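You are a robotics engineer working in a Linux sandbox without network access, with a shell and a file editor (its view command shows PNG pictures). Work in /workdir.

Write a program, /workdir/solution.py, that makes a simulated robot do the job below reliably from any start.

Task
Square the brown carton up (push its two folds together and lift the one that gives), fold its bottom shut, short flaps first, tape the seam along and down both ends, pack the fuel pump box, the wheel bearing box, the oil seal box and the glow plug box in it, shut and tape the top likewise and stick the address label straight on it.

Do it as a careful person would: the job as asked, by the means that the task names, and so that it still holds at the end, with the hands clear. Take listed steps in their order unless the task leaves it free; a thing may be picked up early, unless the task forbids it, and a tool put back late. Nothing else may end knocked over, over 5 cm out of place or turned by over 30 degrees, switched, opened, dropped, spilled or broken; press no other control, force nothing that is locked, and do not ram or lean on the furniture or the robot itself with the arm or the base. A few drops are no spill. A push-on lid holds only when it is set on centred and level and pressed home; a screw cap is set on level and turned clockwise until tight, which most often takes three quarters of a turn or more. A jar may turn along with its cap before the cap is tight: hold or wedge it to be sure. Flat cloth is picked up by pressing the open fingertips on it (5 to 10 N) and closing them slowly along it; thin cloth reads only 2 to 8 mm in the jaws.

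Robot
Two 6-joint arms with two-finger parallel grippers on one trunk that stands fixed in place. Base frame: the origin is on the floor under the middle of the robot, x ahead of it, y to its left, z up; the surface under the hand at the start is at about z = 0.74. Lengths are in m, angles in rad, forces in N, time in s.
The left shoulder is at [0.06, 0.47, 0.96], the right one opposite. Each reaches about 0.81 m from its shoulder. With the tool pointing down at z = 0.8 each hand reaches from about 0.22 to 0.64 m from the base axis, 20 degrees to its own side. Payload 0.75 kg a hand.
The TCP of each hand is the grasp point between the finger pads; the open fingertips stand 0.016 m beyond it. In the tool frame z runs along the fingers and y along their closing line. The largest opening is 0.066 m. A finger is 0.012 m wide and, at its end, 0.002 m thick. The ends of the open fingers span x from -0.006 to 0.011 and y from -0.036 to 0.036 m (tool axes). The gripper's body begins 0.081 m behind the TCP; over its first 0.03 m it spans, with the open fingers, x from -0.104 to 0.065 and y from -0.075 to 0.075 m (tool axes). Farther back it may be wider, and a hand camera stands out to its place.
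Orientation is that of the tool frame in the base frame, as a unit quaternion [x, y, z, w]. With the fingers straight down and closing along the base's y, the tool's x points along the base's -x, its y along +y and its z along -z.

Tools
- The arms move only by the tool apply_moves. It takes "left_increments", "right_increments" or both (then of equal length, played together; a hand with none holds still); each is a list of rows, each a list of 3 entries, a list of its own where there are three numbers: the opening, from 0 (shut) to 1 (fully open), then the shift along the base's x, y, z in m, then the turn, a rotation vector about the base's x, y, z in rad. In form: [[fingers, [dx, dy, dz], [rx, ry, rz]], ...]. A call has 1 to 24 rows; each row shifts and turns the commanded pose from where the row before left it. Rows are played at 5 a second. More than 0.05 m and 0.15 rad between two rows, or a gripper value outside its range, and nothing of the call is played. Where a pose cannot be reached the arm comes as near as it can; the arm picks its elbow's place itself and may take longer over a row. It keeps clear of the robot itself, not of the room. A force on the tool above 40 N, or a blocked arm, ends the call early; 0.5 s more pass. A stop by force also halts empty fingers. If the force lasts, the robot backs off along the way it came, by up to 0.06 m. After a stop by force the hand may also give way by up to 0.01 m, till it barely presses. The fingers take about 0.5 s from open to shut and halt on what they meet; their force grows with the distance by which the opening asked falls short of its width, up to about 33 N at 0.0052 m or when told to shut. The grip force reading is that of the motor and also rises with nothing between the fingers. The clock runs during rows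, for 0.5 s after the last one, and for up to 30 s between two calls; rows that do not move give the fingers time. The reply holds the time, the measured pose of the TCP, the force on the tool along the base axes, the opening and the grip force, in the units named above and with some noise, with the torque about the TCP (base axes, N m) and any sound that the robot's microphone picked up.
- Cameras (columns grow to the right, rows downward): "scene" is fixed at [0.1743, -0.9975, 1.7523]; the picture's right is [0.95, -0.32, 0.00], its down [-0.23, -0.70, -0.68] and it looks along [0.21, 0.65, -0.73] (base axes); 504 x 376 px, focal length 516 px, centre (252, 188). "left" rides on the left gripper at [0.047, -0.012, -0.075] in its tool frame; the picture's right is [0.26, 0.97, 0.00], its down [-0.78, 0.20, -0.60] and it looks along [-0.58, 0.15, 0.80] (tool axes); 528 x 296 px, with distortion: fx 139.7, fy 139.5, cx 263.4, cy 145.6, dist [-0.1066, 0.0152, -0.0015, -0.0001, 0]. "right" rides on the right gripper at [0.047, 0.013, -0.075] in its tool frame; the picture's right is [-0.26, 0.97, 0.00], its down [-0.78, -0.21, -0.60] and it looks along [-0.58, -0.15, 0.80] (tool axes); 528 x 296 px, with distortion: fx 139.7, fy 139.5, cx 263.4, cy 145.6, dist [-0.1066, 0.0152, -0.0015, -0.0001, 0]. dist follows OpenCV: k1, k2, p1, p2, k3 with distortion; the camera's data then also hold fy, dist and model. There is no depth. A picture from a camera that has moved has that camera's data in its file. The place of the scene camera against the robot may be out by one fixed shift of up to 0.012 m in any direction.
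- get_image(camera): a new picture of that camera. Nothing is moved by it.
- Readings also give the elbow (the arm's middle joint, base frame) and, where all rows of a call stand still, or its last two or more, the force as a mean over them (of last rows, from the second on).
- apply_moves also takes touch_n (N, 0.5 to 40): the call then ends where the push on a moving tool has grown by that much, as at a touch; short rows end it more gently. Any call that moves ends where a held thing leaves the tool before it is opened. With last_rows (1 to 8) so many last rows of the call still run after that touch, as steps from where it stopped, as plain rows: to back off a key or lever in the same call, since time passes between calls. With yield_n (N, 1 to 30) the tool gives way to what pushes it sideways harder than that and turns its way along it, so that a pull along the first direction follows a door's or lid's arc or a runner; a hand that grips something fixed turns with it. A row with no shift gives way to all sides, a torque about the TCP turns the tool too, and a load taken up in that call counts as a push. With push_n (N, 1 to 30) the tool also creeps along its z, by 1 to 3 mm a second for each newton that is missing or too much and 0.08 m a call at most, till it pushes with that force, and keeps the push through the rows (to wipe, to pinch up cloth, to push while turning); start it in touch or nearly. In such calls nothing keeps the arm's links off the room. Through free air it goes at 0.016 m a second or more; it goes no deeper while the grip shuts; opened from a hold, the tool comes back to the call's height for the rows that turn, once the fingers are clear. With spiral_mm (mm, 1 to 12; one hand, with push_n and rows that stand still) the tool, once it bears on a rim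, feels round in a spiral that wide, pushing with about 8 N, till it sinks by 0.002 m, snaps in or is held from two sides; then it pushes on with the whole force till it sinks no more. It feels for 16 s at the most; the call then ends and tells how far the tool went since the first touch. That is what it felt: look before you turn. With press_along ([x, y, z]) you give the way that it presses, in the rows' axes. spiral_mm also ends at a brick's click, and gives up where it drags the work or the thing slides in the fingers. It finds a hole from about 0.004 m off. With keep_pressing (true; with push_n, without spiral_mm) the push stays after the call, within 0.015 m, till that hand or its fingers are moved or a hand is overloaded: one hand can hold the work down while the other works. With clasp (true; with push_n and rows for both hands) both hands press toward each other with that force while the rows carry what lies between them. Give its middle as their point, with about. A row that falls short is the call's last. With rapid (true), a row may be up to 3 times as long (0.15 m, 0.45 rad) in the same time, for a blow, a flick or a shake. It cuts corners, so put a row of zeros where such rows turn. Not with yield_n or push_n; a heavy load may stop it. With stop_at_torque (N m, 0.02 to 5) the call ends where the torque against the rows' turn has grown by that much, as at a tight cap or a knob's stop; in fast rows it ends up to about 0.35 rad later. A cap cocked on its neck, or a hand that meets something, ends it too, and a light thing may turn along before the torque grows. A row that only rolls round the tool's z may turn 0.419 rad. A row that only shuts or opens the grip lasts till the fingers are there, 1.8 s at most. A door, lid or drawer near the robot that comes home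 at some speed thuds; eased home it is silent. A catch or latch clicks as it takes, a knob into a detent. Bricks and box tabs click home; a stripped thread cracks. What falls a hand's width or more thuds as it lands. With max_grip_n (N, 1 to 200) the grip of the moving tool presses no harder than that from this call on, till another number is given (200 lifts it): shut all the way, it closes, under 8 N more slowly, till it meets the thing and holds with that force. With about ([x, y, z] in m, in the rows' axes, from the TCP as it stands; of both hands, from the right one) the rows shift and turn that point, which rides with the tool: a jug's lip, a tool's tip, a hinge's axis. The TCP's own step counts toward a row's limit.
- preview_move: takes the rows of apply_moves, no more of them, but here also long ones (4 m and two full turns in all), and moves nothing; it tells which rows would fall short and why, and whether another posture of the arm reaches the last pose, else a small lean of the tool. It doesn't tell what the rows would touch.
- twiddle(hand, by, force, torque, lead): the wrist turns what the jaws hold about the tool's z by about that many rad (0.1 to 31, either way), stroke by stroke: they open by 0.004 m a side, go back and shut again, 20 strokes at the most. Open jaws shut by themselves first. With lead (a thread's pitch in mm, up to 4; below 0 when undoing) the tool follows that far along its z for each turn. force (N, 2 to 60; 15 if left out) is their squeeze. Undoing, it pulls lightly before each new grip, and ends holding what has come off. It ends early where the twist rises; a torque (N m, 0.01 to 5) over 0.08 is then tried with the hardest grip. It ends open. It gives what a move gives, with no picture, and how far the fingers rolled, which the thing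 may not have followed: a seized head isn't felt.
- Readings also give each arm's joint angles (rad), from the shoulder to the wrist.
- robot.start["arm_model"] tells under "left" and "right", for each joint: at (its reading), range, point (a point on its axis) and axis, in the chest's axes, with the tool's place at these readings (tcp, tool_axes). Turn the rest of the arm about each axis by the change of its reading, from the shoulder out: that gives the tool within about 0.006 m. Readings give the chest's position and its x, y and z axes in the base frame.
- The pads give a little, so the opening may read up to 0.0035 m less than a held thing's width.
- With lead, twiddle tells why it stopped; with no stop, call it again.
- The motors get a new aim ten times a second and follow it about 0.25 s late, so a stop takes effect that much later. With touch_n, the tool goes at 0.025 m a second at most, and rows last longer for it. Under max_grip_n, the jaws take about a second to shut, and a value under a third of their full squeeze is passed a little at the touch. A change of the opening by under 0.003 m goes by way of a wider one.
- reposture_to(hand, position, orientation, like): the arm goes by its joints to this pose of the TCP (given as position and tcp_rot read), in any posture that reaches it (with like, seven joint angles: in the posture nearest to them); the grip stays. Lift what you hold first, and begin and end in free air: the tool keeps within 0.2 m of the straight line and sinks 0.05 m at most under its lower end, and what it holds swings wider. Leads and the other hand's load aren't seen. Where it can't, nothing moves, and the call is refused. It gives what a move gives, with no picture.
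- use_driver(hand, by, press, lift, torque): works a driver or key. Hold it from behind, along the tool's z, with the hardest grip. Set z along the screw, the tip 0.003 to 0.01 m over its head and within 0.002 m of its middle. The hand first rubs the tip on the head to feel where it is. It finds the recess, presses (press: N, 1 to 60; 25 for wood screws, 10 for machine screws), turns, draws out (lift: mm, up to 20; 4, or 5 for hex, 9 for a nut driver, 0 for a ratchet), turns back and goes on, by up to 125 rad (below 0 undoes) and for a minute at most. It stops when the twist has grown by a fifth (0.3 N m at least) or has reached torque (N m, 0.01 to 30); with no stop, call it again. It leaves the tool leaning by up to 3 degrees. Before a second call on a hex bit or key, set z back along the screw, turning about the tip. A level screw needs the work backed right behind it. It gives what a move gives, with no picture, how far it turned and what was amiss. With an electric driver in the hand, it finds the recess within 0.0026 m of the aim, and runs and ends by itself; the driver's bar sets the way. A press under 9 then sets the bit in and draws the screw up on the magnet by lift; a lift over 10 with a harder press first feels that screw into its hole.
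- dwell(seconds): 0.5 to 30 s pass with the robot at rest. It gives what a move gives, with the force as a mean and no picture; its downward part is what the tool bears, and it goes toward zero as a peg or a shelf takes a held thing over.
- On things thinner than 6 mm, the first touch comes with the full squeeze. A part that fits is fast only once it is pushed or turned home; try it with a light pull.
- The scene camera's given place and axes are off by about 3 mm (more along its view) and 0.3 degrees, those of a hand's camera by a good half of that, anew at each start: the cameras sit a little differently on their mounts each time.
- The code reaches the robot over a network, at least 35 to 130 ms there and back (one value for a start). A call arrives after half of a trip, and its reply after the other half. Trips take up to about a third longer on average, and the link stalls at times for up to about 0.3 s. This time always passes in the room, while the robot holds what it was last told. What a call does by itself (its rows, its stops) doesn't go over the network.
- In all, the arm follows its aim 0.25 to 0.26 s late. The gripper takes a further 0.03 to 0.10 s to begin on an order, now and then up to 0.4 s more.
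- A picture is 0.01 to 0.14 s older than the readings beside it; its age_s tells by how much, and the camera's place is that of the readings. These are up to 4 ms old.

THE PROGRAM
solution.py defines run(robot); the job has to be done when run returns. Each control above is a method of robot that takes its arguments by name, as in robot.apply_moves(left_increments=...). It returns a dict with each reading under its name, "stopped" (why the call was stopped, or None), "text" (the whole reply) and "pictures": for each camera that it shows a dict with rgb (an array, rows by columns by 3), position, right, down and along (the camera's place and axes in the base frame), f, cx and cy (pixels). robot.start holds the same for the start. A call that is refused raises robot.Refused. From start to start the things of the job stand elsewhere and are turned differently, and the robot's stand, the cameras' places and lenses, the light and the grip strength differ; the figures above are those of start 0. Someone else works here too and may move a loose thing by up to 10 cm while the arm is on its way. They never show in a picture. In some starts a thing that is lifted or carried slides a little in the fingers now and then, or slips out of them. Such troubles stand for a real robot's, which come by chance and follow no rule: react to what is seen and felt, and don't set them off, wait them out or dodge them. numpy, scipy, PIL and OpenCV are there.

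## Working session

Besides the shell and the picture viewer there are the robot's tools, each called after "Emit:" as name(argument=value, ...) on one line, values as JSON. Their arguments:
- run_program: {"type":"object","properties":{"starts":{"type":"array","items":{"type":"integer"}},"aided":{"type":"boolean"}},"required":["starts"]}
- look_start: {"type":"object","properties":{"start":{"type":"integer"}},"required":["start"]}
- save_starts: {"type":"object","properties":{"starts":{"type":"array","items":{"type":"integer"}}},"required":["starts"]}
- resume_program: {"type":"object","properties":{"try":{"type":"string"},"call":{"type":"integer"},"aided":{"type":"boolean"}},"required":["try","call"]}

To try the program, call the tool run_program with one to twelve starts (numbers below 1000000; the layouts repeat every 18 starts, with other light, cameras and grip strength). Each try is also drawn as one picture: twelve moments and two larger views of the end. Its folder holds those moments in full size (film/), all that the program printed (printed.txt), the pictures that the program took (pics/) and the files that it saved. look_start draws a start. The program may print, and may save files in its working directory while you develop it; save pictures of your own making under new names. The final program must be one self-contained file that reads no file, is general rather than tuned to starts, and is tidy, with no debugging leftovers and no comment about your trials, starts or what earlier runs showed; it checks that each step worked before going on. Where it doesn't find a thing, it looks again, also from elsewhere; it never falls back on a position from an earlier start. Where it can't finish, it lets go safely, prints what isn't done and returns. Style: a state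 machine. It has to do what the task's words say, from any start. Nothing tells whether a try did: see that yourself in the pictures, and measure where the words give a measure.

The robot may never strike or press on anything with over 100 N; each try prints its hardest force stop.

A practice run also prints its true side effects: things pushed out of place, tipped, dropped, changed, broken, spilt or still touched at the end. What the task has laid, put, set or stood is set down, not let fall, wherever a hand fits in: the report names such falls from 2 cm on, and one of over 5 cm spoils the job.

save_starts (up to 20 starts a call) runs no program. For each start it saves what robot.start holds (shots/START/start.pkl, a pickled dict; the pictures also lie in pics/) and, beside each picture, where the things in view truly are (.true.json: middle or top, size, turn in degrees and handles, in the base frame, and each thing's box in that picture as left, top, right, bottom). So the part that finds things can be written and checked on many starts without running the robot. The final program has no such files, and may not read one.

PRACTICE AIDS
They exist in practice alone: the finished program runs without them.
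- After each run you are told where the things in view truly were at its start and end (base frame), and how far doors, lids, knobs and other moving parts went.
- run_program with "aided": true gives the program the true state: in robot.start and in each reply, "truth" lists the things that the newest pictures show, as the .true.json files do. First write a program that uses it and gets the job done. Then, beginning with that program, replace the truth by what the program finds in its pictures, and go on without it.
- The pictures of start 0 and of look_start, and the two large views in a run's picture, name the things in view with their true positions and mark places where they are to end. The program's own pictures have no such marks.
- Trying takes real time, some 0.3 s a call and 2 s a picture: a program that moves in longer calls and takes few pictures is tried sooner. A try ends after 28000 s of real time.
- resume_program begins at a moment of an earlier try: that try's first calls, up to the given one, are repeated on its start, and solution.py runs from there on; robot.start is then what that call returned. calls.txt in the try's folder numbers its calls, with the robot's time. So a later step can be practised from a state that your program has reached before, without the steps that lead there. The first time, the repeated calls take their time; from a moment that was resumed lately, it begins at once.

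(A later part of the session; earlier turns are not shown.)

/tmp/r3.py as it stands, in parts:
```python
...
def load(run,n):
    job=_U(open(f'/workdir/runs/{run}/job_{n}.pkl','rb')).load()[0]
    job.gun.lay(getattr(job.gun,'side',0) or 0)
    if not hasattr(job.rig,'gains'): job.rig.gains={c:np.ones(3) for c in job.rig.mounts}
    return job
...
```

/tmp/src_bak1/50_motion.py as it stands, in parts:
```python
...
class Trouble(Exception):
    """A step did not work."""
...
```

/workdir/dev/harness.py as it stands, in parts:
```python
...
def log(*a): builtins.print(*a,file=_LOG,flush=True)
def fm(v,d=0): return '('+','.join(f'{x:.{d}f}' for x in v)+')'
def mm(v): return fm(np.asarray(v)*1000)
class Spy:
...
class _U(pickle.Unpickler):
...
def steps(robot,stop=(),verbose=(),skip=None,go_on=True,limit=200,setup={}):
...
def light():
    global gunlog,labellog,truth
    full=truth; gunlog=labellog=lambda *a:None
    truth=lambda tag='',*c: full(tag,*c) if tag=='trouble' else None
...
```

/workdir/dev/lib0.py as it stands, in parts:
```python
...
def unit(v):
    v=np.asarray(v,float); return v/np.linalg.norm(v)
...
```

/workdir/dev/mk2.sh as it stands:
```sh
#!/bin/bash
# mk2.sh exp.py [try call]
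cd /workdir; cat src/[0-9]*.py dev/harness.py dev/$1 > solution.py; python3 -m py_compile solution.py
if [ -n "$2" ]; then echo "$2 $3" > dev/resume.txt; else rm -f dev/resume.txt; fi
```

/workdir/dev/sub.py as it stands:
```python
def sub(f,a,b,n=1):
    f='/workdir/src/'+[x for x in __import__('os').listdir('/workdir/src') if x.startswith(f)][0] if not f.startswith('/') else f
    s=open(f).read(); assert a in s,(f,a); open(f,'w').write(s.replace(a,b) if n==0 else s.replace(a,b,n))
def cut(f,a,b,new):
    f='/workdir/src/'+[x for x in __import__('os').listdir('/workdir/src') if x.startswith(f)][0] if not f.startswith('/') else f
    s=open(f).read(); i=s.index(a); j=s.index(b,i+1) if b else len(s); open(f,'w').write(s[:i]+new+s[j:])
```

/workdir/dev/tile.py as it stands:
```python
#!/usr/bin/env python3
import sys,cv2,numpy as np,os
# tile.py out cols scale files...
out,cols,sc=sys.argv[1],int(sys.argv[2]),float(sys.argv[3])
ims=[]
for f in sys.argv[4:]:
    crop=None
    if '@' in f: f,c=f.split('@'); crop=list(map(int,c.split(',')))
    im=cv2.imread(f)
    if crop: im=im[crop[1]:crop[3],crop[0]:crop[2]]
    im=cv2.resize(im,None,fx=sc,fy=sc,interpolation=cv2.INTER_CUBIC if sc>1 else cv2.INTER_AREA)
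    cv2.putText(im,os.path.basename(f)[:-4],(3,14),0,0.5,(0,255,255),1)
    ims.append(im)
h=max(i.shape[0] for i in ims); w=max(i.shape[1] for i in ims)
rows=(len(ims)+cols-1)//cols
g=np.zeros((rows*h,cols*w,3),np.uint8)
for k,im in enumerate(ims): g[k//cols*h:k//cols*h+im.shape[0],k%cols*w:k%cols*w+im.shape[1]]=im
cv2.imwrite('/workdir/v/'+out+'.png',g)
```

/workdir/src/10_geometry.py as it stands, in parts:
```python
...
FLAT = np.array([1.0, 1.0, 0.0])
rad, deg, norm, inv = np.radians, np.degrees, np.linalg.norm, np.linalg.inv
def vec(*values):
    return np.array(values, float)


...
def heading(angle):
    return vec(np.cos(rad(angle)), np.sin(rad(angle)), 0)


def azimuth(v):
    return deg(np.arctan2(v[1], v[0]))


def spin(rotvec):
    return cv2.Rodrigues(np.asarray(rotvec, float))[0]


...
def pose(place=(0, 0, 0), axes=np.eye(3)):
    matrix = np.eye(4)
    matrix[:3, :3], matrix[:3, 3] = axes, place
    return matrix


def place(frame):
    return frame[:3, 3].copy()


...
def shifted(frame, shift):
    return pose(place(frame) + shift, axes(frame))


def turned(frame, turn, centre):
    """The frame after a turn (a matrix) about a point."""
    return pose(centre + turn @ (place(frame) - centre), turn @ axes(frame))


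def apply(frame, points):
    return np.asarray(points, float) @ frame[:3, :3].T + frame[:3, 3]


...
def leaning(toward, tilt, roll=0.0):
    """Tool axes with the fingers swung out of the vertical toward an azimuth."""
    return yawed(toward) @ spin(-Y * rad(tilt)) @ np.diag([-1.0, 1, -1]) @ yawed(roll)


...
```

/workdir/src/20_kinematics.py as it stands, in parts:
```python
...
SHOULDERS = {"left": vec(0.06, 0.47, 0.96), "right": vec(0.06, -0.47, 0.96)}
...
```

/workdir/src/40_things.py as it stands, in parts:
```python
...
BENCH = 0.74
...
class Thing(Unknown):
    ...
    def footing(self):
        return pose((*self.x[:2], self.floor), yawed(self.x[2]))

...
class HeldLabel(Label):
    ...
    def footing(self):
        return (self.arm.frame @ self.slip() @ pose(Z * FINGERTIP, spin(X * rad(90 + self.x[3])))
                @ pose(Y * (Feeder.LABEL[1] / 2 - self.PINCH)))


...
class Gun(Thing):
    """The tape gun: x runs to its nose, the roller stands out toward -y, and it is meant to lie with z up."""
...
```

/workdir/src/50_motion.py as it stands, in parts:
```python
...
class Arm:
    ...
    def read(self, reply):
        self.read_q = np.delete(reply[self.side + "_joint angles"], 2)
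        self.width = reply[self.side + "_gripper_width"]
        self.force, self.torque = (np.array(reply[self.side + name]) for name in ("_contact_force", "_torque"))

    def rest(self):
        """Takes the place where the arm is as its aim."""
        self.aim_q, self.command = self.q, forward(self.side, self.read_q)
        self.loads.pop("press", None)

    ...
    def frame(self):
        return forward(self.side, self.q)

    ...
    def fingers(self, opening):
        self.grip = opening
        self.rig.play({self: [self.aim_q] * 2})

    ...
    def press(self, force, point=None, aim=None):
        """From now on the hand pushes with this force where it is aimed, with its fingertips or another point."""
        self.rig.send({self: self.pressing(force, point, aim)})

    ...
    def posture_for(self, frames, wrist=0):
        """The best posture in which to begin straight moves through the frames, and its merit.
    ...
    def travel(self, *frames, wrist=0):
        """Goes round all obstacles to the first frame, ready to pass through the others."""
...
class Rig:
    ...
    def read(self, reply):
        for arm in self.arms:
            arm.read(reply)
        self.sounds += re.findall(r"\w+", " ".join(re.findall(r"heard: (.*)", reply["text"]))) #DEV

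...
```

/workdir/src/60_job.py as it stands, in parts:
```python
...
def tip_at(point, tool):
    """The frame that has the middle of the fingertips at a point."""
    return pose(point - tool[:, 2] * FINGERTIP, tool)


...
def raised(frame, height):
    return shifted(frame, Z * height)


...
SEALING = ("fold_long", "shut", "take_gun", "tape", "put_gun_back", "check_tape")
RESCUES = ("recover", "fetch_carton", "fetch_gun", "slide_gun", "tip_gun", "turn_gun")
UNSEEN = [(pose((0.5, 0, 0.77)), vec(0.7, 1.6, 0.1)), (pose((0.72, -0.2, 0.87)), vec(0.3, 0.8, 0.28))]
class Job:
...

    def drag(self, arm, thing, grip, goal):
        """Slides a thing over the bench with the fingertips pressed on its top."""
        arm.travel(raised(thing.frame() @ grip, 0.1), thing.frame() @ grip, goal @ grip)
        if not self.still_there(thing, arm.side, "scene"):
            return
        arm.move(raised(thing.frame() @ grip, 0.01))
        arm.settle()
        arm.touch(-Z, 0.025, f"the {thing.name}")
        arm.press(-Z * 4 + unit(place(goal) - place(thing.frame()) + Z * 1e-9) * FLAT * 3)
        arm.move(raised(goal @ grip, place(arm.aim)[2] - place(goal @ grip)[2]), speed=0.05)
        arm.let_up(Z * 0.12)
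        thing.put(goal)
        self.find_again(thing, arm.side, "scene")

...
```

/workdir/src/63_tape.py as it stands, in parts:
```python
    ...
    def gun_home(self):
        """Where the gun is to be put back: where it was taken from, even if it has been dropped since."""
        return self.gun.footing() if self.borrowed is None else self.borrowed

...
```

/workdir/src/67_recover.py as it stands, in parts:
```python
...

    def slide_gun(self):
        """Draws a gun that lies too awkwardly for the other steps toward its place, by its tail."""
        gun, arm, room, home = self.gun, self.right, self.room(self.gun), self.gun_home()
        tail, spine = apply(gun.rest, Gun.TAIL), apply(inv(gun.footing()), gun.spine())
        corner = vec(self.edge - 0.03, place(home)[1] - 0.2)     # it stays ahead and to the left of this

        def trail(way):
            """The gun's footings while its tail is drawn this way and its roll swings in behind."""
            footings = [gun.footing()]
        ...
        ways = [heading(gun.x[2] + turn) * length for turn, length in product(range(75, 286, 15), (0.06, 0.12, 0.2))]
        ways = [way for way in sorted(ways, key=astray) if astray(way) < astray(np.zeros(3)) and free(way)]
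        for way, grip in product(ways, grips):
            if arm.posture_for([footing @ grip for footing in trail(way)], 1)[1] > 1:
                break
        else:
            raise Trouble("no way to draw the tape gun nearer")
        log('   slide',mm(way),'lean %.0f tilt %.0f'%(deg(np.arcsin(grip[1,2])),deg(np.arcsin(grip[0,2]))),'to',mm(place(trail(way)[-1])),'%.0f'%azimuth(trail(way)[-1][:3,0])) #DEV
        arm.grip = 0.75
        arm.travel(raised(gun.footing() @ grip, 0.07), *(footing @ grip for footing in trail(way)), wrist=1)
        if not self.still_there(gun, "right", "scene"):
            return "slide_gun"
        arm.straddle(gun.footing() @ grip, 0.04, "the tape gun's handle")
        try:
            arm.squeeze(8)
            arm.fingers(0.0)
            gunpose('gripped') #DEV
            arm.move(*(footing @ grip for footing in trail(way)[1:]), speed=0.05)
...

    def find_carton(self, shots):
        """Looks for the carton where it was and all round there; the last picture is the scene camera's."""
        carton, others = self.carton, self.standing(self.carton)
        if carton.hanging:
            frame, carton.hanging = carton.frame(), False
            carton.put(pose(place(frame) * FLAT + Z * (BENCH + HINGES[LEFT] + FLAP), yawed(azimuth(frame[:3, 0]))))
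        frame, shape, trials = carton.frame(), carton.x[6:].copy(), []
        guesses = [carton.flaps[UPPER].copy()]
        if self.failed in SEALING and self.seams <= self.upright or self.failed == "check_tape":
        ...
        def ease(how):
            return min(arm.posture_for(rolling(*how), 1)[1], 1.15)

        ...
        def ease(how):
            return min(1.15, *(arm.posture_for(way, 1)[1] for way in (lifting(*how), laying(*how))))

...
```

```bash
cd /workdir && grep === runs/117_start137/log.txt; P=runs/116_start143/pics; python3 dev/tile.py g143 4 0.75 $P/960_scene.png $P/976_scene.png $P/991_scene.png $P/1010_scene.png $P/1066_scene.png $P/1075_scene.png $P/1080_scene.png $P/1087_scene.png $P/1095_scene.png $P/1115_scene.png $P/1168_scene.png $P/1200_scene.png; grep -n "def check_tape" -A40 src/63_tape.py | grep -v '#DEV$'; grep -n "def brace" -A22 src/*.py | grep -v '#DEV$'
```

```text
=== lay_out at call 31 t=47 cpu=18
=== take_flap at call 50 t=84 cpu=22
=== lift at call 81 t=124 cpu=23
=== square_up at call 84 t=134 cpu=23
=== stand_up at call 115 t=178 cpu=26
=== fold_short at call 131 t=191 cpu=28
=== fold_long at call 155 t=233 cpu=29
=== shut at call 181 t=264 cpu=30
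=== take_gun at call 215 t=307 cpu=31
=== tape at call 233 t=334 cpu=35
=== recover at call 237 t=339 cpu=36
=== fetch_gun at call 270 t=385 cpu=69
=== recover at call 286 t=434 cpu=71
=== fetch_gun at call 318 t=477 cpu=115
=== put_gun_back at call 336 t=528 cpu=118
150:    def check_tape(self):
151-        """Looks at both ends and the seam: tape is more colourful than the card beside it."""
152-        carton, arm, shots = self.carton, self.right, []
153-        arm.grip = 1.0
154-        for wall, inward, toward in ((FAR, -0.075, 180), (NEAR, -0.045, 180)):
155-            toward += azimuth(carton.walls()[2][wall])
156-            arm.travel(*arm.choose([[pose(carton.near(wall, inward + back, 0.05), leaning(toward, tilt))]
157-                                    for back, tilt in product((0, 0.015), (0, -10))]))
158-            shots += self.look("right")
159-        self.follow(shots + self.look("scene"), shift=0.01, turn=3, corner=1.5)
160-        end, frame = LENGTH / 2 + CARD, carton.frame()
161-        run = np.arange(-end - 0.048, end + 0.048, 0.005)
162-        below = np.maximum(np.abs(run) - end, 0)
163-        outward = np.where(below[:, None] > 0, np.outer(np.sign(run), frame[:3, 0]), Z)
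164-        taped = np.zeros(len(run), bool)
165-        for shot in shots:
166-            lines = apply(frame, [np.column_stack([run.clip(-end, end), run * 0 + y, TOP - below])
167-                                  for y in (-0.012, 0.012, -0.04, 0.04)])
168-            colour, seen = shot.look_at(shot.hsv[..., 1].copy(), lines)
169-            seen &= ((place(shot.frame()) - lines) * outward).sum(2) > 0.02
170-            card = np.where(seen[2:], colour[2:], 1).min(0)
171-            taped |= (seen[:2] & (colour[:2] > card + 0.12)).any(0)
173-        parts = [taped[run < -end], taped[below == 0], taped[run > end]]
174-        if min(part.mean() for part in parts) < 0.8:
175-            self.seams = int(self.upright)
176-            if parts[1].mean() < 0.3:
177-                raise Trouble("there is no tape on the seam")
178-            return "take_gun"
179-        carton.flaps[UPPER], self.borrowed = 90, None
180-        return "take_label" if self.upright else "turn_over"
181-
src/62_fold.py:70:    def brace(self, aside, along=0.0):
src/62_fold.py-71-        """The left hand presses the carton down from beside the seam."""
src/62_fold.py-72-        left, (course, across, _) = self.left, axes(self.carton.frame()).T
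src/62_fold.py-73-        above = shifted(self.on_rim(88)[0], Z * 0.012 - across * aside + course * along)
src/62_fold.py-74-        if "press" in left.loads:
src/62_fold.py-75-            left.let_up(Z * 0.015)
src/62_fold.py-76-        else:
src/62_fold.py-77-            left.grip = 0.0
src/62_fold.py-78-            left.travel(raised(above, 0.03), raised(above, -0.03))
src/62_fold.py-79-        left.move(above)
src/62_fold.py-80-        left.touch(-Z, 0.035, "the carton")
src/62_fold.py-81-        left.press(-Z * 14)
src/62_fold.py-82-
src/62_fold.py-83-    def shut(self):
src/62_fold.py-84-        """The right hand folds the other long flap; then a finger of the left one lies across the seam."""
src/62_fold.py-85-        carton, left, right = self.carton, self.left, self.right
src/62_fold.py-86-        pin = lower_tip_at(carton.near(LEFT, 0.06, CARD / 2, -0.025), axes(right.aim), right.grip)
src/62_fold.py-87-        right.move(raised(pin, 0.012))
src/62_fold.py-88-        right.press(-Z * 10, aim=pin)
src/62_fold.py-89-        self.brace(0.034)
src/62_fold.py-90-        right.let_up(Z * 0.12)
src/62_fold.py-91-        way, arc = self.rake(RIGHT, 0.04, (0.051, 0.014, 20), (0.051, 0.002, 8)), self.on_rim(45, 60, 75, 90)
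src/62_fold.py-92-        right.move(way[0])
```

View /workdir/v/g143.png

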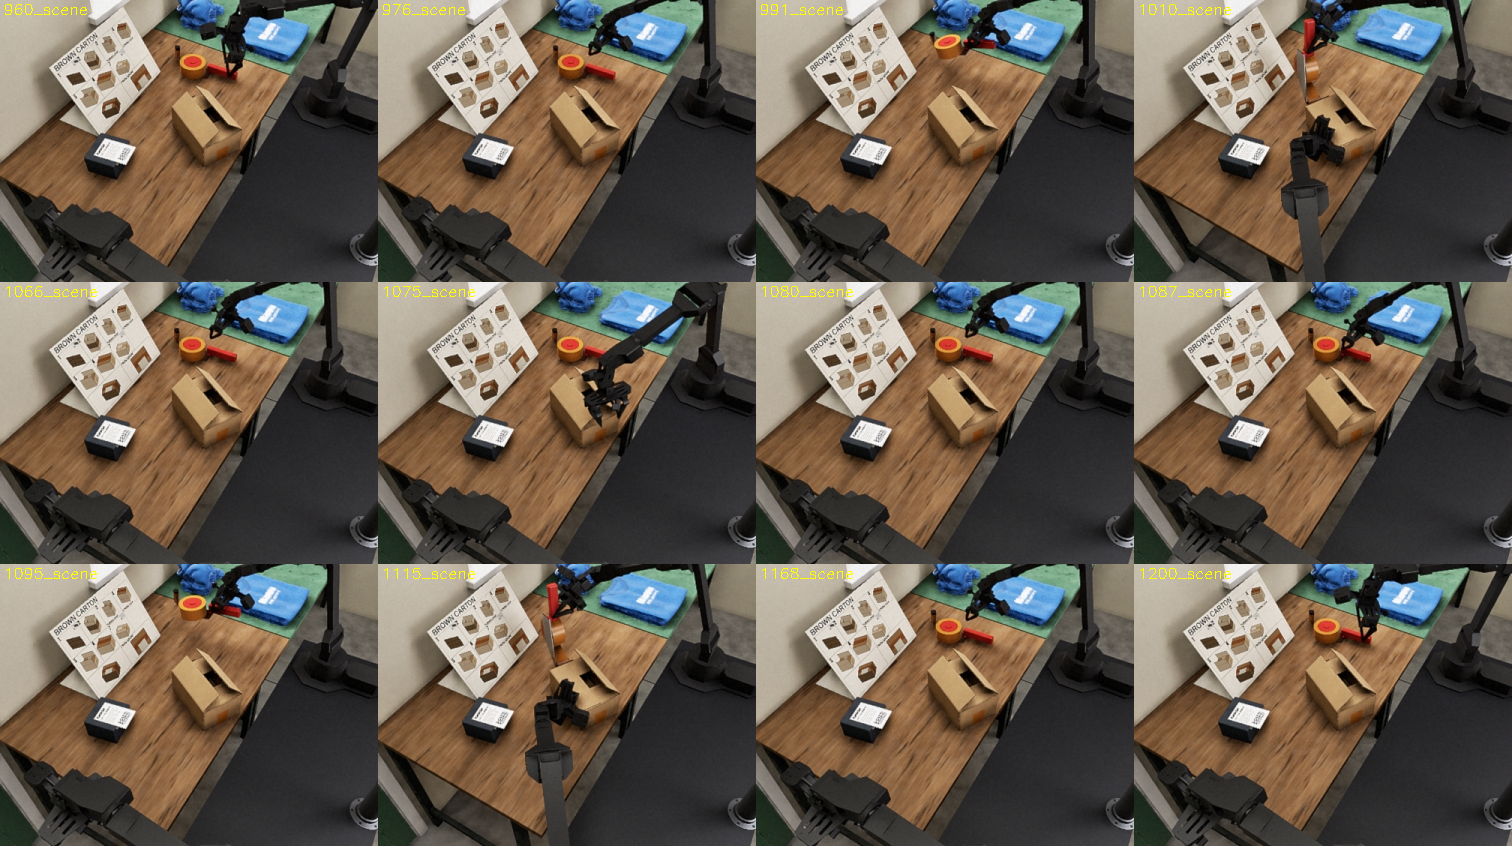

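```bash
cd /workdir && P=runs/116_start143/pics; ls $P/*.png | sed 's/.*\///' | sort -n | awk -F_ '$1>=770 && $1<=1010' | tr '\n' ' '; python3 dev/tile.py g143 4 0.75 $P/799_scene.png $P/867_scene.png $P/874_scene.png $P/905_scene.png $P/1224_scene.png $P/1277_scene.png $P/1301_scene.png $P/1356_scene.png $P/1418_scene.png $P/1485_scene.png $P/1595_scene.png $P/1664_scene.png $P/1676_scene.png $P/1726_scene.png $P/1833_scene.png $P/1895_scene.png
```

```text
772_right.png 773_left.png 774_scene.png 777_right.png 778_scene.png 784_right.png 785_scene.png 790_right.png 791_left.png 792_scene.png 797_right.png 798_left.png 799_scene.png 866_right.png 867_scene.png 870_right.png 873_right.png 874_scene.png 890_left.png 892_left.png 894_left.png 897_right.png 899_right.png 901_right.png 903_right.png 905_scene.png 945_left.png 947_left.png 949_left.png 952_right.png 954_right.png 956_right.png 958_right.png 960_scene.png 963_right.png 968_right.png 969_scene.png 973_right.png 974_scene.png 975_right.png 976_scene.png 982_right.png 983_scene.png 989_right.png 990_left.png 991_scene.png 1008_right.png 1009_left.png 1010_scene.png 
```

View /workdir/v/g143.png

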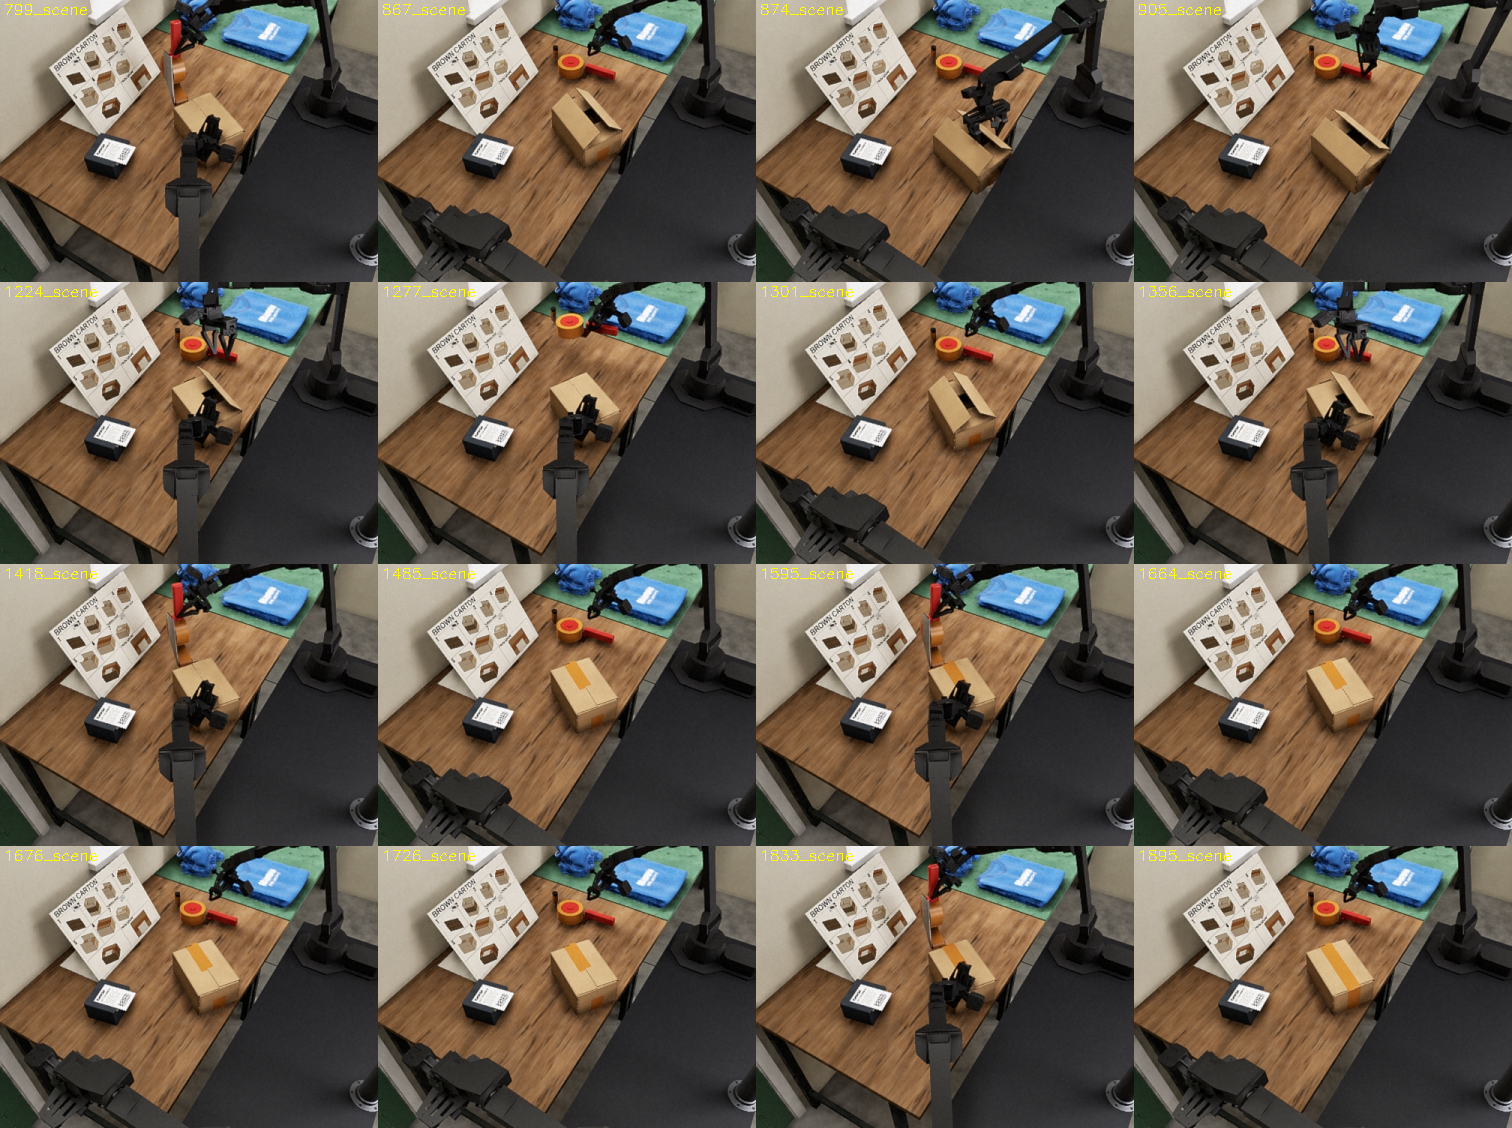

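```bash
cd /workdir && cat > /tmp/p1.py <<'E'
exec(open('/workdir/dev/sub.py').read())
s=open('/workdir/src/67_recover.py').read()
a=s.index('    def slide_gun(self):'); b=s.index('        arm.grip = 0.75\n        arm.travel(raised(gun.footing() @ grip, 0.07)')
new='''    def way_home(self, trail, turns, grips):
        """The best free way that brings the gun nearer to its place and a grip that lasts along it, or None.

        trail: gives the gun's footings along a way."""
        gun, arm, room, home = self.gun, self.right, self.room(self.gun), self.gun_home()
        spine = apply(inv(gun.footing()), gun.spine())
        corner = vec(self.edge - 0.03, place(home)[1] - 0.2)     # it stays ahead and to the left of this

        def astray(way):
            return norm(apply(trail(way)[-1], spine[:3]) - apply(home, spine[:3]))

        def free(way):
            spines = [apply(footing, spine) for footing in trail(way)]
            gaps = [min(room(points).min(), (points[:, :2] - corner).min()) for points in spines]
            return gun.floor == BENCH and min(gaps) > min(gaps[0] - 0.002, 0.04)

        rating = arm.ease(None, 0.05)
        grips = [grip for grip in grips if rating(gun.footing() @ grip) > 0.15]
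        ways = [heading(gun.x[2] + turn) * length for turn, length in product(turns, (0.06, 0.12, 0.2))]
        ways = [way for way in sorted(ways, key=astray) if astray(way) < astray(np.zeros(3)) and free(way)]
        return next(((way, grip) for way, grip in product(ways, grips)
                     if arm.posture_for([footing @ grip for footing in trail(way)], 1)[1] > 1), None)

    def slide_gun(self):
        """Draws a gun that lies too awkwardly for the other steps toward its place, by its tail."""
        gun, arm, tail = self.gun, self.right, apply(self.gun.rest, Gun.TAIL)

        def trail(way):
            """The gun's footings while its tail is drawn this way and its roll swings in behind."""
            footings = [gun.footing()]
            for _ in range(6):
                swing = spin(np.cross(way / 6, footings[-1][:3, 0]) / 0.17)
                footings.append(shifted(turned(footings[-1], swing, apply(footings[-1], tail)), way / 6))
            return footings

        grips = [pose(tail * FLAT + Z * 0.033, spin(X * rad(lean)) @ leaning(0, tilt, roll))
                 for lean, tilt, roll in product((0, 15, -15, 30, -30), (20, 0, 40, -20, -35), (180, 0))]
        plan = self.way_home(trail, range(75, 286, 15), grips)
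        if not plan:
            return "pull_gun"
        way, grip = plan
'''
s=s[:a]+new+s[b:]
s=s.replace('''    def find_carton(self, shots):''','''    def pull_gun(self):
        """Drags a gun whose tail is out of reach toward its place, with the fingertips pressed on its roll."""
        gun, arm = self.gun, self.right
        top = apply(gun.rest, Gun.ROLL) * FLAT + Z * (0.058 if gun.side % 180 == 0 else 0.1)
        away = azimuth(place(gun.frame()) - SHOULDERS["right"]) - gun.x[2]

        def trail(way):
            return [shifted(gun.footing(), way * share) for share in np.linspace(0, 1, 7)]

        grips = [tip_at(top, leaning(away, tilt, roll)) for tilt, roll in product((0, 15, 30, 45), (180, 0))]
        plan = self.way_home(trail, range(0, 360, 15), grips)
        if not plan:
            raise Trouble("no way to draw the tape gun nearer")
        way, grip = plan
        log('   pull',mm(gun.x[:2]),gun.x[2],gun.side,mm(way),fm(grip[:3,2],2)) #DEV
        arm.fingers(0.3)
        self.drag(arm, gun, inv(gun.rest) @ grip, shifted(gun.frame(), way), force=12)
        return "recover"

    def find_carton(self, shots):''')
open('/workdir/src/67_recover.py','w').write(s)
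sub('60','def drag(self, arm, thing, grip, goal):','def drag(self, arm, thing, grip, goal, force=4):')
sub('60','arm.press(-Z * 4 + unit(place(goal) - place(thing.frame()) + Z * 1e-9) * FLAT * 3)','arm.press((unit(place(goal) - place(thing.frame()) + Z * 1e-9) * FLAT * 0.75 - Z) * force)')
sub('60','"slide_gun", "tip_gun"','"slide_gun", "pull_gun", "tip_gun"')
E
python3 /tmp/p1.py; grep -n "def put" -A4 src/*.py; cat > dev/x17.py <<'E'
def run(robot):
    if robot.start['time_s']>0:
        open('/tmp/x17res','w'); light()
        global begin
        def begin(robot):
            global SPY,T0
            T0=time.process_time(); SPY=Spy(robot); SPY.n=244
            job,state,SPY.truth=_U(open('/workdir/runs/117_start137/job_237.pkl','rb')).load()
            SPY.rig=job.rig; job.rig.read(robot.start)
            for a in job.rig.arms: a.rest()
            return job,state
        steps(robot,stop=('fold_long','put_gun_back'),limit=6,verbose=('pull_gun',))
    else:
        job=steps(robot,stop=('take_label',),limit=27)
E
dev/mk2.sh x17.py; grep -n "def rest" -A6 src/50_motion.py; grep -h "GUN" runs/10[0-9]_*/log.txt | head -24
```

```text
src/40_things.py:73:    def put(self, frame):
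src/40_things.py-74-        self.x = vec(*place(frame)[:2], azimuth(frame[:3, 0]))
src/40_things.py-75-
src/40_things.py-76-    def blocks(self):
src/40_things.py-77-        return [(self.frame() @ pose(centre), vec(*size)) for centre, size in self.parts]
--
src/40_things.py:297:    def put(self, frame):
src/40_things.py-298-        self.base, self.x[:6] = frame @ self.anchor(), 0
src/40_things.py-299-
src/40_things.py-300-    @property
src/40_things.py-301-    def flaps(self):
--
src/63_tape.py:134:    def put_gun_back(self):
src/63_tape.py-135-        arm, grip = self.right, self.gun_place
src/63_tape.py-136-        arm.travel(raised(grip, 0.1), grip)
src/63_tape.py-137-        arm.move(raised(grip, 0.03))
src/63_tape.py-138-        arm.settle()
26:    def rest(self):
27-        """Takes the place where the arm is as its aim."""
28-        self.aim_q, self.command = self.q, forward(self.side, self.read_q)
29-        self.loads.pop("press", None)
30-
31-    @property
32-    def q(self):
   GUN planted #444 r (641,-630,857) e(-2,0,-2) r(0,-0,0) F(3,-3,-1) w62.6 lee0.21
   GUN gripped #493 r (648,-691,777) e(2,-3,4) r(-0,-0,-0) F(-1,1,1) w26.4 lee0.10
   GUN drawn #496 r (464,-631,783) e(8,-4,10) r(-1,-2,-0) F(4,-1,-0) w24.4 lee0.12
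   GUN planted #617 r (656,-540,862) e(-1,0,-3) r(0,0,0) F(-2,1,-1) w62.6 lee0.08
   GUN gripped #663 r (719,-595,774) e(-1,0,1) r(0,0,-0) F(1,-1,-1) w33.9 lee0.13
   GUN drawn #666 r (522,-577,778) e(1,-2,5) r(0,-1,-1) F(4,0,-0) w24.1 lee0.51
   GUN planted #784 r (534,-563,829) e(0,1,-3) r(0,0,0) F(2,-0,-3) w62.9 lee0.21
   GUN rolled #831 r (454,-587,783) e(-1,-1,-1) r(-0,1,0) F(0,0,-2) w31.0 lee0.65
   GUN free #835 r (430,-545,821) e(1,-2,3) r(-0,-1,-1) F(2,-1,-4) w66.1 lee0.78
   GUN hung #882 r (482,-507,1085) e(-3,0,-2) r(-0,1,0) F(-2,1,-6) w22.0 lee0.53
   GUN there #886 r (449,-511,1096) e(1,-2,-2) r(-0,0,-0) F(4,-1,-3) w22.3 lee0.79
   GUN nose #889 r (537,-502,1041) e(1,-2,1) r(-0,-0,-0) F(-0,-0,-0) w22.0 lee0.43
   GUN laid #893 r (332,-524,776) e(2,-2,2) r(0,-1,-0) F(-3,0,6) w23.8 lee0.18
   GUN on wall #260  carton(-125,-2,-60) o(381,-200,866) T0.87 w22.0 0 set()
   GUN on top #277  carton(-83,-9,11) o(381,-200,866) T-0.47 w21.7 3 {'rip'}
   GUN half #280  carton(12,-11,11) o(381,-200,866) T0.09 w21.7 6 {'rip'}
   GUN end #294  carton(92,-10,14) o(381,-199,866) T0.48 w22.0 8 {'rip'}
   GUN past #298  carton(142,-4,-9) o(381,-199,866) T-0.34 w21.7 8 {'rip'}
   GUN near wall #303  carton(123,-9,-21) o(381,-199,866) T-0.86 w22.0 9 {'rip'}
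   GUN down #306  carton(122,-10,-75) o(381,-199,866) T-0.79 w22.0 10 {'rip'}
   GUN cut #309  carton(132,-3,-64) o(381,-199,866) T-0.77 w22.6 10 {'snap', 'rip'}
```

Emit:
resume_program(try="116_start137", call=244, aided=true)

```text
start 137: the program ran to its end; ended at 499 s after 83 calls; force stops 0; side effects: none; picture: runs/118_start137/film.png
truly, at the start (base frame, m): brown carton middle [0.425, -0.127, 0.742], turned -90.0 degrees; fuel pump box middle [0.316, 0.161, 0.76], turned -22.0 degrees; brown carton inside top [0.38, -0.127, 0.818], turned -90.0 degrees; wheel bearing box middle [0.316, 0.049, 0.752], turned 42.0 degrees; oil seal box middle [0.459, 0.092, 0.756], turned 54.0 degrees; glow plug box middle [0.412, 0.264, 0.754], turned -177.0 degrees; address label middle [0.56, 0.133, 0.815], turned -90.0 degrees; brown carton front bottom flap middle [0.336, -0.127, 0.742], turned to 0.0 degrees (shut 90.0, open 0.0); brown carton back bottom flap middle [0.336, -0.277, 0.751], turned to 0.0 degrees (shut 90.0, open 0.0); label feeder middle [0.586, 0.133, 0.777], turned -90.0 degrees; brown carton back wall middle [0.425, -0.277, 0.751], turned to 178.0 degrees (shut 90.0, open 0.0); brown carton left bottom flap middle [0.34, -0.092, 0.748], turned to 0.0 degrees (shut 90.0, open 0.0); brown carton left wall middle [0.425, -0.092, 0.748], turned to 2.0 degrees (shut 90.0, open 0.0); brown carton right bottom flap middle [0.34, -0.312, 0.744], turned to -0.0 degrees (shut 90.0, open 0.0); brown carton right wall middle [0.425, -0.312, 0.744], turned to 2.0 degrees (shut 90.0, open 0.0); brown carton front top flap middle [0.514, -0.127, 0.742], turned to 0.0 degrees (shut 90.0, open 0.0)
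truly, at the end (base frame, m): brown carton middle [0.423, -0.117, 0.866], turned 146.0 degrees; fuel pump box middle [0.316, 0.161, 0.76], turned -22.0 degrees; brown carton inside top [0.38, -0.181, 0.911], turned 146.0 degrees; wheel bearing box middle [0.316, 0.049, 0.752], turned 42.0 degrees; oil seal box middle [0.459, 0.092, 0.756], turned 54.0 degrees; glow plug box middle [0.412, 0.264, 0.754], turned -177.0 degrees; address label middle [0.56, 0.133, 0.815], turned -90.0 degrees; red tape gun middle [0.524, -0.537, 0.769], turned 141.0 degrees; label feeder middle [0.586, 0.133, 0.777], turned -90.0 degrees; folded blue t-shirt middle [0.459, -0.897, 0.769], turned -89.0 degrees; folded blue t-shirt middle [0.476, -0.892, 0.749], turned -91.0 degrees; brown carton back wall middle [0.332, -0.241, 0.866], turned to 92.4 degrees (shut 90.0, open 0.0); brown carton back bottom flap middle [0.349, -0.216, 0.94], turned to 52.9 degrees (shut 90.0, open 0.0); brown carton front bottom flap middle [0.406, -0.143, 0.94], turned to 53.1 degrees (shut 90.0, open 0.0); brown carton right wall middle [0.285, -0.117, 0.866], turned to 87.6 degrees (shut 90.0, open 0.0); brown carton right bottom flap middle [0.316, -0.139, 0.914], turned to 88.7 degrees (shut 90.0, open 0.0)
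truly, parts that move: brown carton front bottom flap turns from 90 (shut) to 0 (open) degrees: 0 at the start, -5 to 90.4 on the way, 53.1 at the end; brown carton back bottom flap turns from 90 (shut) to 0 (open) degrees: 0 at the start, -25 to 90.3 on the way, 52.9 at the end; brown carton back wall turns from 90 (shut) to 0 (open) degrees: 178 at the start, 45 to 178 on the way, 92.4 at the end; brown carton left bottom flap turns from 90 (shut) to 0 (open) degrees: 0 at the start, 0 to 120.5 on the way, 88.7 at the end; brown carton left wall turns from 90 (shut) to 0 (open) degrees: 2 at the start, 2 to 135 on the way, 87.6 at the end; brown carton right bottom flap turns from 90 (shut) to 0 (open) degrees: -0 at the start, -0 to 112.4 on the way, 88.7 at the end; brown carton right wall turns from 90 (shut) to 0 (open) degrees: 2 at the start, 2 to 135 on the way, 87.6 at the end; brown carton front top flap turns from 90 (shut) to 0 (open) degrees: 0 at the start, -1.1 to 1.5 on the way, 1.1 at the end
```

```bash
cd /workdir && cut -c1-170 runs/118_start137/log.txt | grep -v follow | head -50
```

```text
   carton [89. 89. 89. 86.] 0.42 o(374,-180,866) az146 w(0.00,0.00,1.00) th88 U(114,92,96,89) L(0,0,0,0)
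   carton [89. 89. 89. 86.] 0.42 o(374,-180,866) az146 w(0.00,0.00,1.00) th87 U(114,91,96,89) L(0,0,0,0)
   carton [50. 80. 50. 80.] 0.56 o(374,-180,866) az146 w(0.00,0.00,1.00) th87 U(53,89,51,87) L(0,0,0,0)
   carton [50. 80. 50. 80.] 0.56 o(374,-180,866) az146 w(0.00,0.00,1.00) th87 U(53,89,51,87) L(0,0,0,0)
   carton [50. 80. 50. 80.] 0.56 o(374,-180,866) az146 w(0.00,0.00,1.00) th87 U(53,89,51,88) L(0,0,0,0)
   carton [50. 80. 50. 80.] 0.56 o(374,-180,866) az146 w(0.00,0.00,1.00) th87 U(53,89,51,88) L(0,0,0,0)
   FALLEN tape gun True 0.55 0 (696,-514,740) 120 TRUE [0.702, -0.513, 0.769] 119.0 tilt 0
=== fetch_gun at call 277 t=408 cpu=51
=== slide_gun at call 277 t=408 cpu=51
=== pull_gun at call 277 t=408 cpu=51
   pull (696,-514) 120.06177606536794 0 (-193,-52,0) (-0.14,-0.21,-0.97)
    fingers:1120 #278 r (298,-623,1030) e(-2,-3,0) r(-0,0,0) F(0,-0,0) w20.2 lee0.92
    travel:78 #279 r (667,-481,915) e(2,4,2) r(-0,-0,0) F(-5,-1,-1) w20.2 lee0.43
  again #281 tape gun moved 2 q0.57 at(697,-512)120 err(-5,1,1)
  again #283 tape gun moved 0 q0.57 at(697,-512)120 err(-5,1,1)
    move:81 #284 r (665,-482,825) e(-1,2,1) r(-0,0,0) F(1,-1,1) w20.2 lee0.35
    settle:82 #288 r (667,-486,823) e(1,-2,-1) r(-0,-0,-0) F(4,0,0) w20.2 lee0.34
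    touch:83 #290 r (666,-486,816) e(-0,-2,-1) r(-0,-0,-0) F(-1,-1,5) w20.2 lee0.34
    press:84 #291 r (666,-486,816) e(0,-2,-2) r(-0,-0,-0) F(3,0,17) w20.4 lee0.34
    move:85 #292 r (466,-537,815) e(-6,1,-2) r(0,0,-0) F(5,1,10) w20.4 lee0.51
    let_up:86 #294 r (472,-539,938) e(-0,-2,1) r(-1,-0,0) F(1,-0,-2) w20.2 lee0.89
  again #296 tape gun moved 34 q0.57 at(520,-537)141 err(-4,0,0)
=== recover at call 296 t=460 cpu=55
   carton [53. 89. 51. 87.] 0.55 o(374,-180,866) az146 w(0.00,0.00,1.00) th87 U(53,89,52,86) L(0,0,0,0)
   carton [53. 89. 51. 87.] 0.55 o(374,-180,866) az146 w(0.00,0.00,1.00) th87 U(53,89,52,86) L(0,0,0,0)
   carton [50. 80. 50. 80.] 0.55 o(374,-180,866) az146 w(0.00,0.00,1.00) th87 U(53,89,52,86) L(0,0,0,0)
   carton [50. 80. 50. 80.] 0.55 o(374,-180,866) az146 w(0.00,0.00,1.00) th87 U(53,89,52,86) L(0,0,0,0)
   carton [50. 80. 50. 80.] 0.55 o(374,-180,866) az146 w(0.00,0.00,1.00) th87 U(53,89,52,86) L(0,0,0,0)
   carton [50. 80. 50. 80.] 0.55 o(374,-180,866) az146 w(0.00,0.00,1.00) th87 U(53,89,52,86) L(0,0,0,0)
   FALLEN tape gun True 0.60 0 (520,-538,740) 142 TRUE [0.524, -0.537, 0.769] 141.0 tilt 0
=== fetch_gun at call 327 t=499 cpu=104
sounds {'thud'}
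```

Emit:
run_program(starts=[143], aided=true)

```text
start 143: the program ran to its end; ended at 1005 s after 679 calls; force stops 0; side effects: none; picture: runs/119_start143/film.png
truly, at the start (base frame, m): brown carton middle [0.414, -0.131, 0.742], turned -59.0 degrees; fuel pump box middle [0.538, 0.199, 0.76], turned 98.0 degrees; brown carton inside top [0.376, -0.154, 0.818], turned -59.0 degrees; wheel bearing box middle [0.326, 0.071, 0.752], turned -90.0 degrees; oil seal box middle [0.414, 0.127, 0.756], turned 150.0 degrees; glow plug box middle [0.312, 0.199, 0.754], turned 93.0 degrees; address label middle [0.587, 0.053, 0.815], turned -79.0 degrees; brown carton front bottom flap middle [0.338, -0.177, 0.742], turned to 0.0 degrees (shut 90.0, open 0.0); brown carton left bottom flap middle [0.323, -0.145, 0.748], turned to 0.0 degrees (shut 90.0, open 0.0); brown carton back bottom flap middle [0.416, -0.305, 0.751], turned to 0.0 degrees (shut 90.0, open 0.0); brown carton left wall middle [0.396, -0.101, 0.748], turned to 2.0 degrees (shut 90.0, open 0.0); brown carton back wall middle [0.492, -0.259, 0.751], turned to 178.0 degrees (shut 90.0, open 0.0); brown carton left top flap middle [0.468, -0.057, 0.748], turned to 0.0 degrees (shut 90.0, open 0.0); brown carton front top flap middle [0.49, -0.085, 0.742], turned to 0.0 degrees (shut 90.0, open 0.0); brown carton back top flap middle [0.568, -0.213, 0.751], turned to 0.0 degrees (shut 90.0, open 0.0); label feeder middle [0.612, 0.058, 0.777], turned -79.0 degrees
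truly, at the end (base frame, m): brown carton middle [0.417, -0.137, 0.792], turned -30.0 degrees; fuel pump box middle [0.337, -0.179, 0.767], turned 149.0 degrees; brown carton inside top [0.378, -0.203, 0.748], turned -30.0 degrees; wheel bearing box middle [0.341, -0.179, 0.799], turned 59.0 degrees; oil seal box middle [0.422, -0.227, 0.763], turned 149.0 degrees; glow plug box middle [0.425, -0.228, 0.793], turned -30.0 degrees; address label middle [0.587, 0.053, 0.815], turned -79.0 degrees; brown carton right top flap middle [0.477, -0.261, 0.877], turned to 0.7 degrees (shut 90.0, open 0.0); brown carton front top flap middle [0.422, -0.128, 0.88], turned to -17.2 degrees (shut 90.0, open 0.0); brown carton back top flap middle [0.337, -0.286, 0.878], turned to -22.8 degrees (shut 90.0, open 0.0); brown carton left top flap middle [0.284, -0.149, 0.877], turned to -0.8 degrees (shut 90.0, open 0.0); brown carton right wall middle [0.477, -0.262, 0.792], turned to 87.5 degrees (shut 90.0, open 0.0); brown carton back wall middle [0.345, -0.273, 0.792], turned to 92.5 degrees (shut 90.0, open 0.0); brown carton right bottom flap middle [0.443, -0.244, 0.745], turned to 89.7 degrees (shut 90.0, open 0.0); brown carton back bottom flap middle [0.364, -0.24, 0.742], turned to 90.0 degrees (shut 90.0, open 0.0); brown carton left wall middle [0.284, -0.149, 0.792], turned to 87.5 degrees (shut 90.0, open 0.0)
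truly, parts that move: brown carton front bottom flap turns from 90 (shut) to 0 (open) degrees: 0 at the start, -6.4 to 90.4 on the way, 90 at the end; brown carton left bottom flap turns from 90 (shut) to 0 (open) degrees: 0 at the start, 0 to 110.8 on the way, 89.7 at the end; brown carton back bottom flap turns from 90 (shut) to 0 (open) degrees: 0 at the start, -25.6 to 90.3 on the way, 90 at the end; brown carton left wall turns from 90 (shut) to 0 (open) degrees: 2 at the start, 2 to 135 on the way, 87.5 at the end; brown carton back wall turns from 90 (shut) to 0 (open) degrees: 178 at the start, 45 to 178 on the way, 92.5 at the end; brown carton left top flap turns from 90 (shut) to 0 (open) degrees: 0 at the start, -1 to 0 on the way, -0.8 at the end; brown carton front top flap turns from 90 (shut) to 0 (open) degrees: 0 at the start, -35.1 to 3.1 on the way, -17.2 at the end; brown carton back top flap turns from 90 (shut) to 0 (open) degrees: 0 at the start, -46.7 to 5 on the way, -22.8 at the end
```

```bash
cd /workdir && cp keep/sol_113.py solution.py; grep -E "GUN|bear|follow_gun" runs/119_start143/log.txt | cut -c1-190; grep -n "sounds" src/*.py; grep -n "def follow" -A3 src/60_job.py | head -5; grep -E "^   carton \[" runs/118_start137/log.txt | head -0
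```

```text
  follow_gun #215 x(0,-0,2)(0,25,0) truth-est centre(1,9,-3) handle(1,8,-1) tilt2 roller in carton(-455,146,-34) o(390,-214,866)
  follow_gun #222 x(2,-1,3)(0,26,0) truth-est centre(-1,7,-2) handle(-1,8,-1) tilt91 roller in carton(-163,-8,-44) o(390,-214,866)
   bear T0.65 free-0.01 F (-7.2,-0.9,-4.3) lag 0.0 along -124.5 w21.8 left F (1.6,-2.0,16.6) (-4,1,4)
   bear T0.67 free-0.01 F (-7.9,-1.9,-3.1) lag 1.1 along -121.5 w21.9 left F (1.5,-1.5,16.9) (-4,1,4)
   bear T0.73 free-0.01 F (-8.3,-0.9,-3.9) lag 2.0 along -118.3 w21.9 left F (1.2,-1.6,17.5) (-4,1,4)
   bear T0.77 free-0.01 F (-7.9,-2.8,-3.9) lag 2.8 along -115.5 w22.3 left F (2.2,-1.1,16.8) (-4,1,4)
   bear T0.90 free-0.01 F (-8.4,-2.0,-5.2) lag 3.2 along -112.2 w22.4 left F (2.4,-1.0,17.9) (-4,1,4)
   GUN on wall #232  carton(-127,-2,-61) o(390,-214,866) T0.90 w22.4 0 set()
   GUN on top #249  carton(-71,-5,10) o(390,-214,866) T-0.54 w21.8 4 {'rip'}
   GUN half #252  carton(12,-1,8) o(390,-214,866) T0.18 w21.8 7 {'rip'}
   GUN end #265  carton(99,2,10) o(390,-214,866) T0.48 w21.8 9 {'rip'}
   GUN past #269  carton(141,6,-9) o(390,-214,866) T-0.33 w21.8 9 {'rip'}
   bear T-0.80 free-0.01 F (5.7,-0.1,-2.8) lag -0.3 along 122.1 w21.9 left F (-0.0,0.1,20.3) (-5,-4,6)
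   bear T-0.80 free-0.01 F (5.5,-2.3,-4.8) lag -1.3 along 119.0 w22.1 left F (1.3,-1.0,21.0) (-5,-4,6)
   bear T-0.85 free-0.01 F (6.2,-0.8,-4.3) lag 0.2 along 116.5 w22.3 left F (1.2,-1.0,19.9) (-5,-4,6)
   GUN near wall #274  carton(121,2,-22) o(390,-214,866) T-0.85 w22.3 10 {'rip'}
   GUN down #277  carton(119,7,-76) o(390,-214,866) T-0.91 w22.4 11 {'rip'}
   GUN cut #280  carton(133,9,-68) o(391,-214,866) T-0.70 w23.0 11 {'rip'}
   hop wheel bearing box left tilt0 (323,10,740)
  again #494 wheel bearing box moved 1 q0.53 at(327,76)90 err(1,5,0)
  again #499 wheel bearing box moved 0 q0.59 at(326,76)90 err(0,5,0)
   straddle the wheel bearing box 0 0.4
  again #514 wheel bearing box moved 2 q0.51 at(323,12)60 err(2,5,-0)
   hop wheel bearing box right tilt10 False
  again #519 wheel bearing box moved 3 q0.55 at(324,10)60 err(3,3,0)
  again #520 wheel bearing box moved 0 q0.55 at(323,10)60 err(2,3,0)
  again #525 wheel bearing box moved 0 q0.55 at(323,10)60 err(2,3,0)
   straddle the wheel bearing box 0 -1.9
   packed wheel bearing box (2,7,0) 0.59 (49,-2,-5)
src/50_motion.py:310:        self.sounds = [] #DEV
src/50_motion.py:318:        self.sounds += re.findall(r"\w+", " ".join(re.findall(r"heard: (.*)", reply["text"]))) #DEV
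147:    def follow(self, shots, shift=0.008, turn=2.5, corner=0.0, flaps=0.0):
148-        """Lays the carton's model on new pictures; the numbers tell how far it may be out."""
149-        carton, trials = self.carton, []
150-        free = (vec(1, 0.3, 0.8), vec(0.4, 1, 0.4)) if carton.hanging else (FLAT, Z)
```

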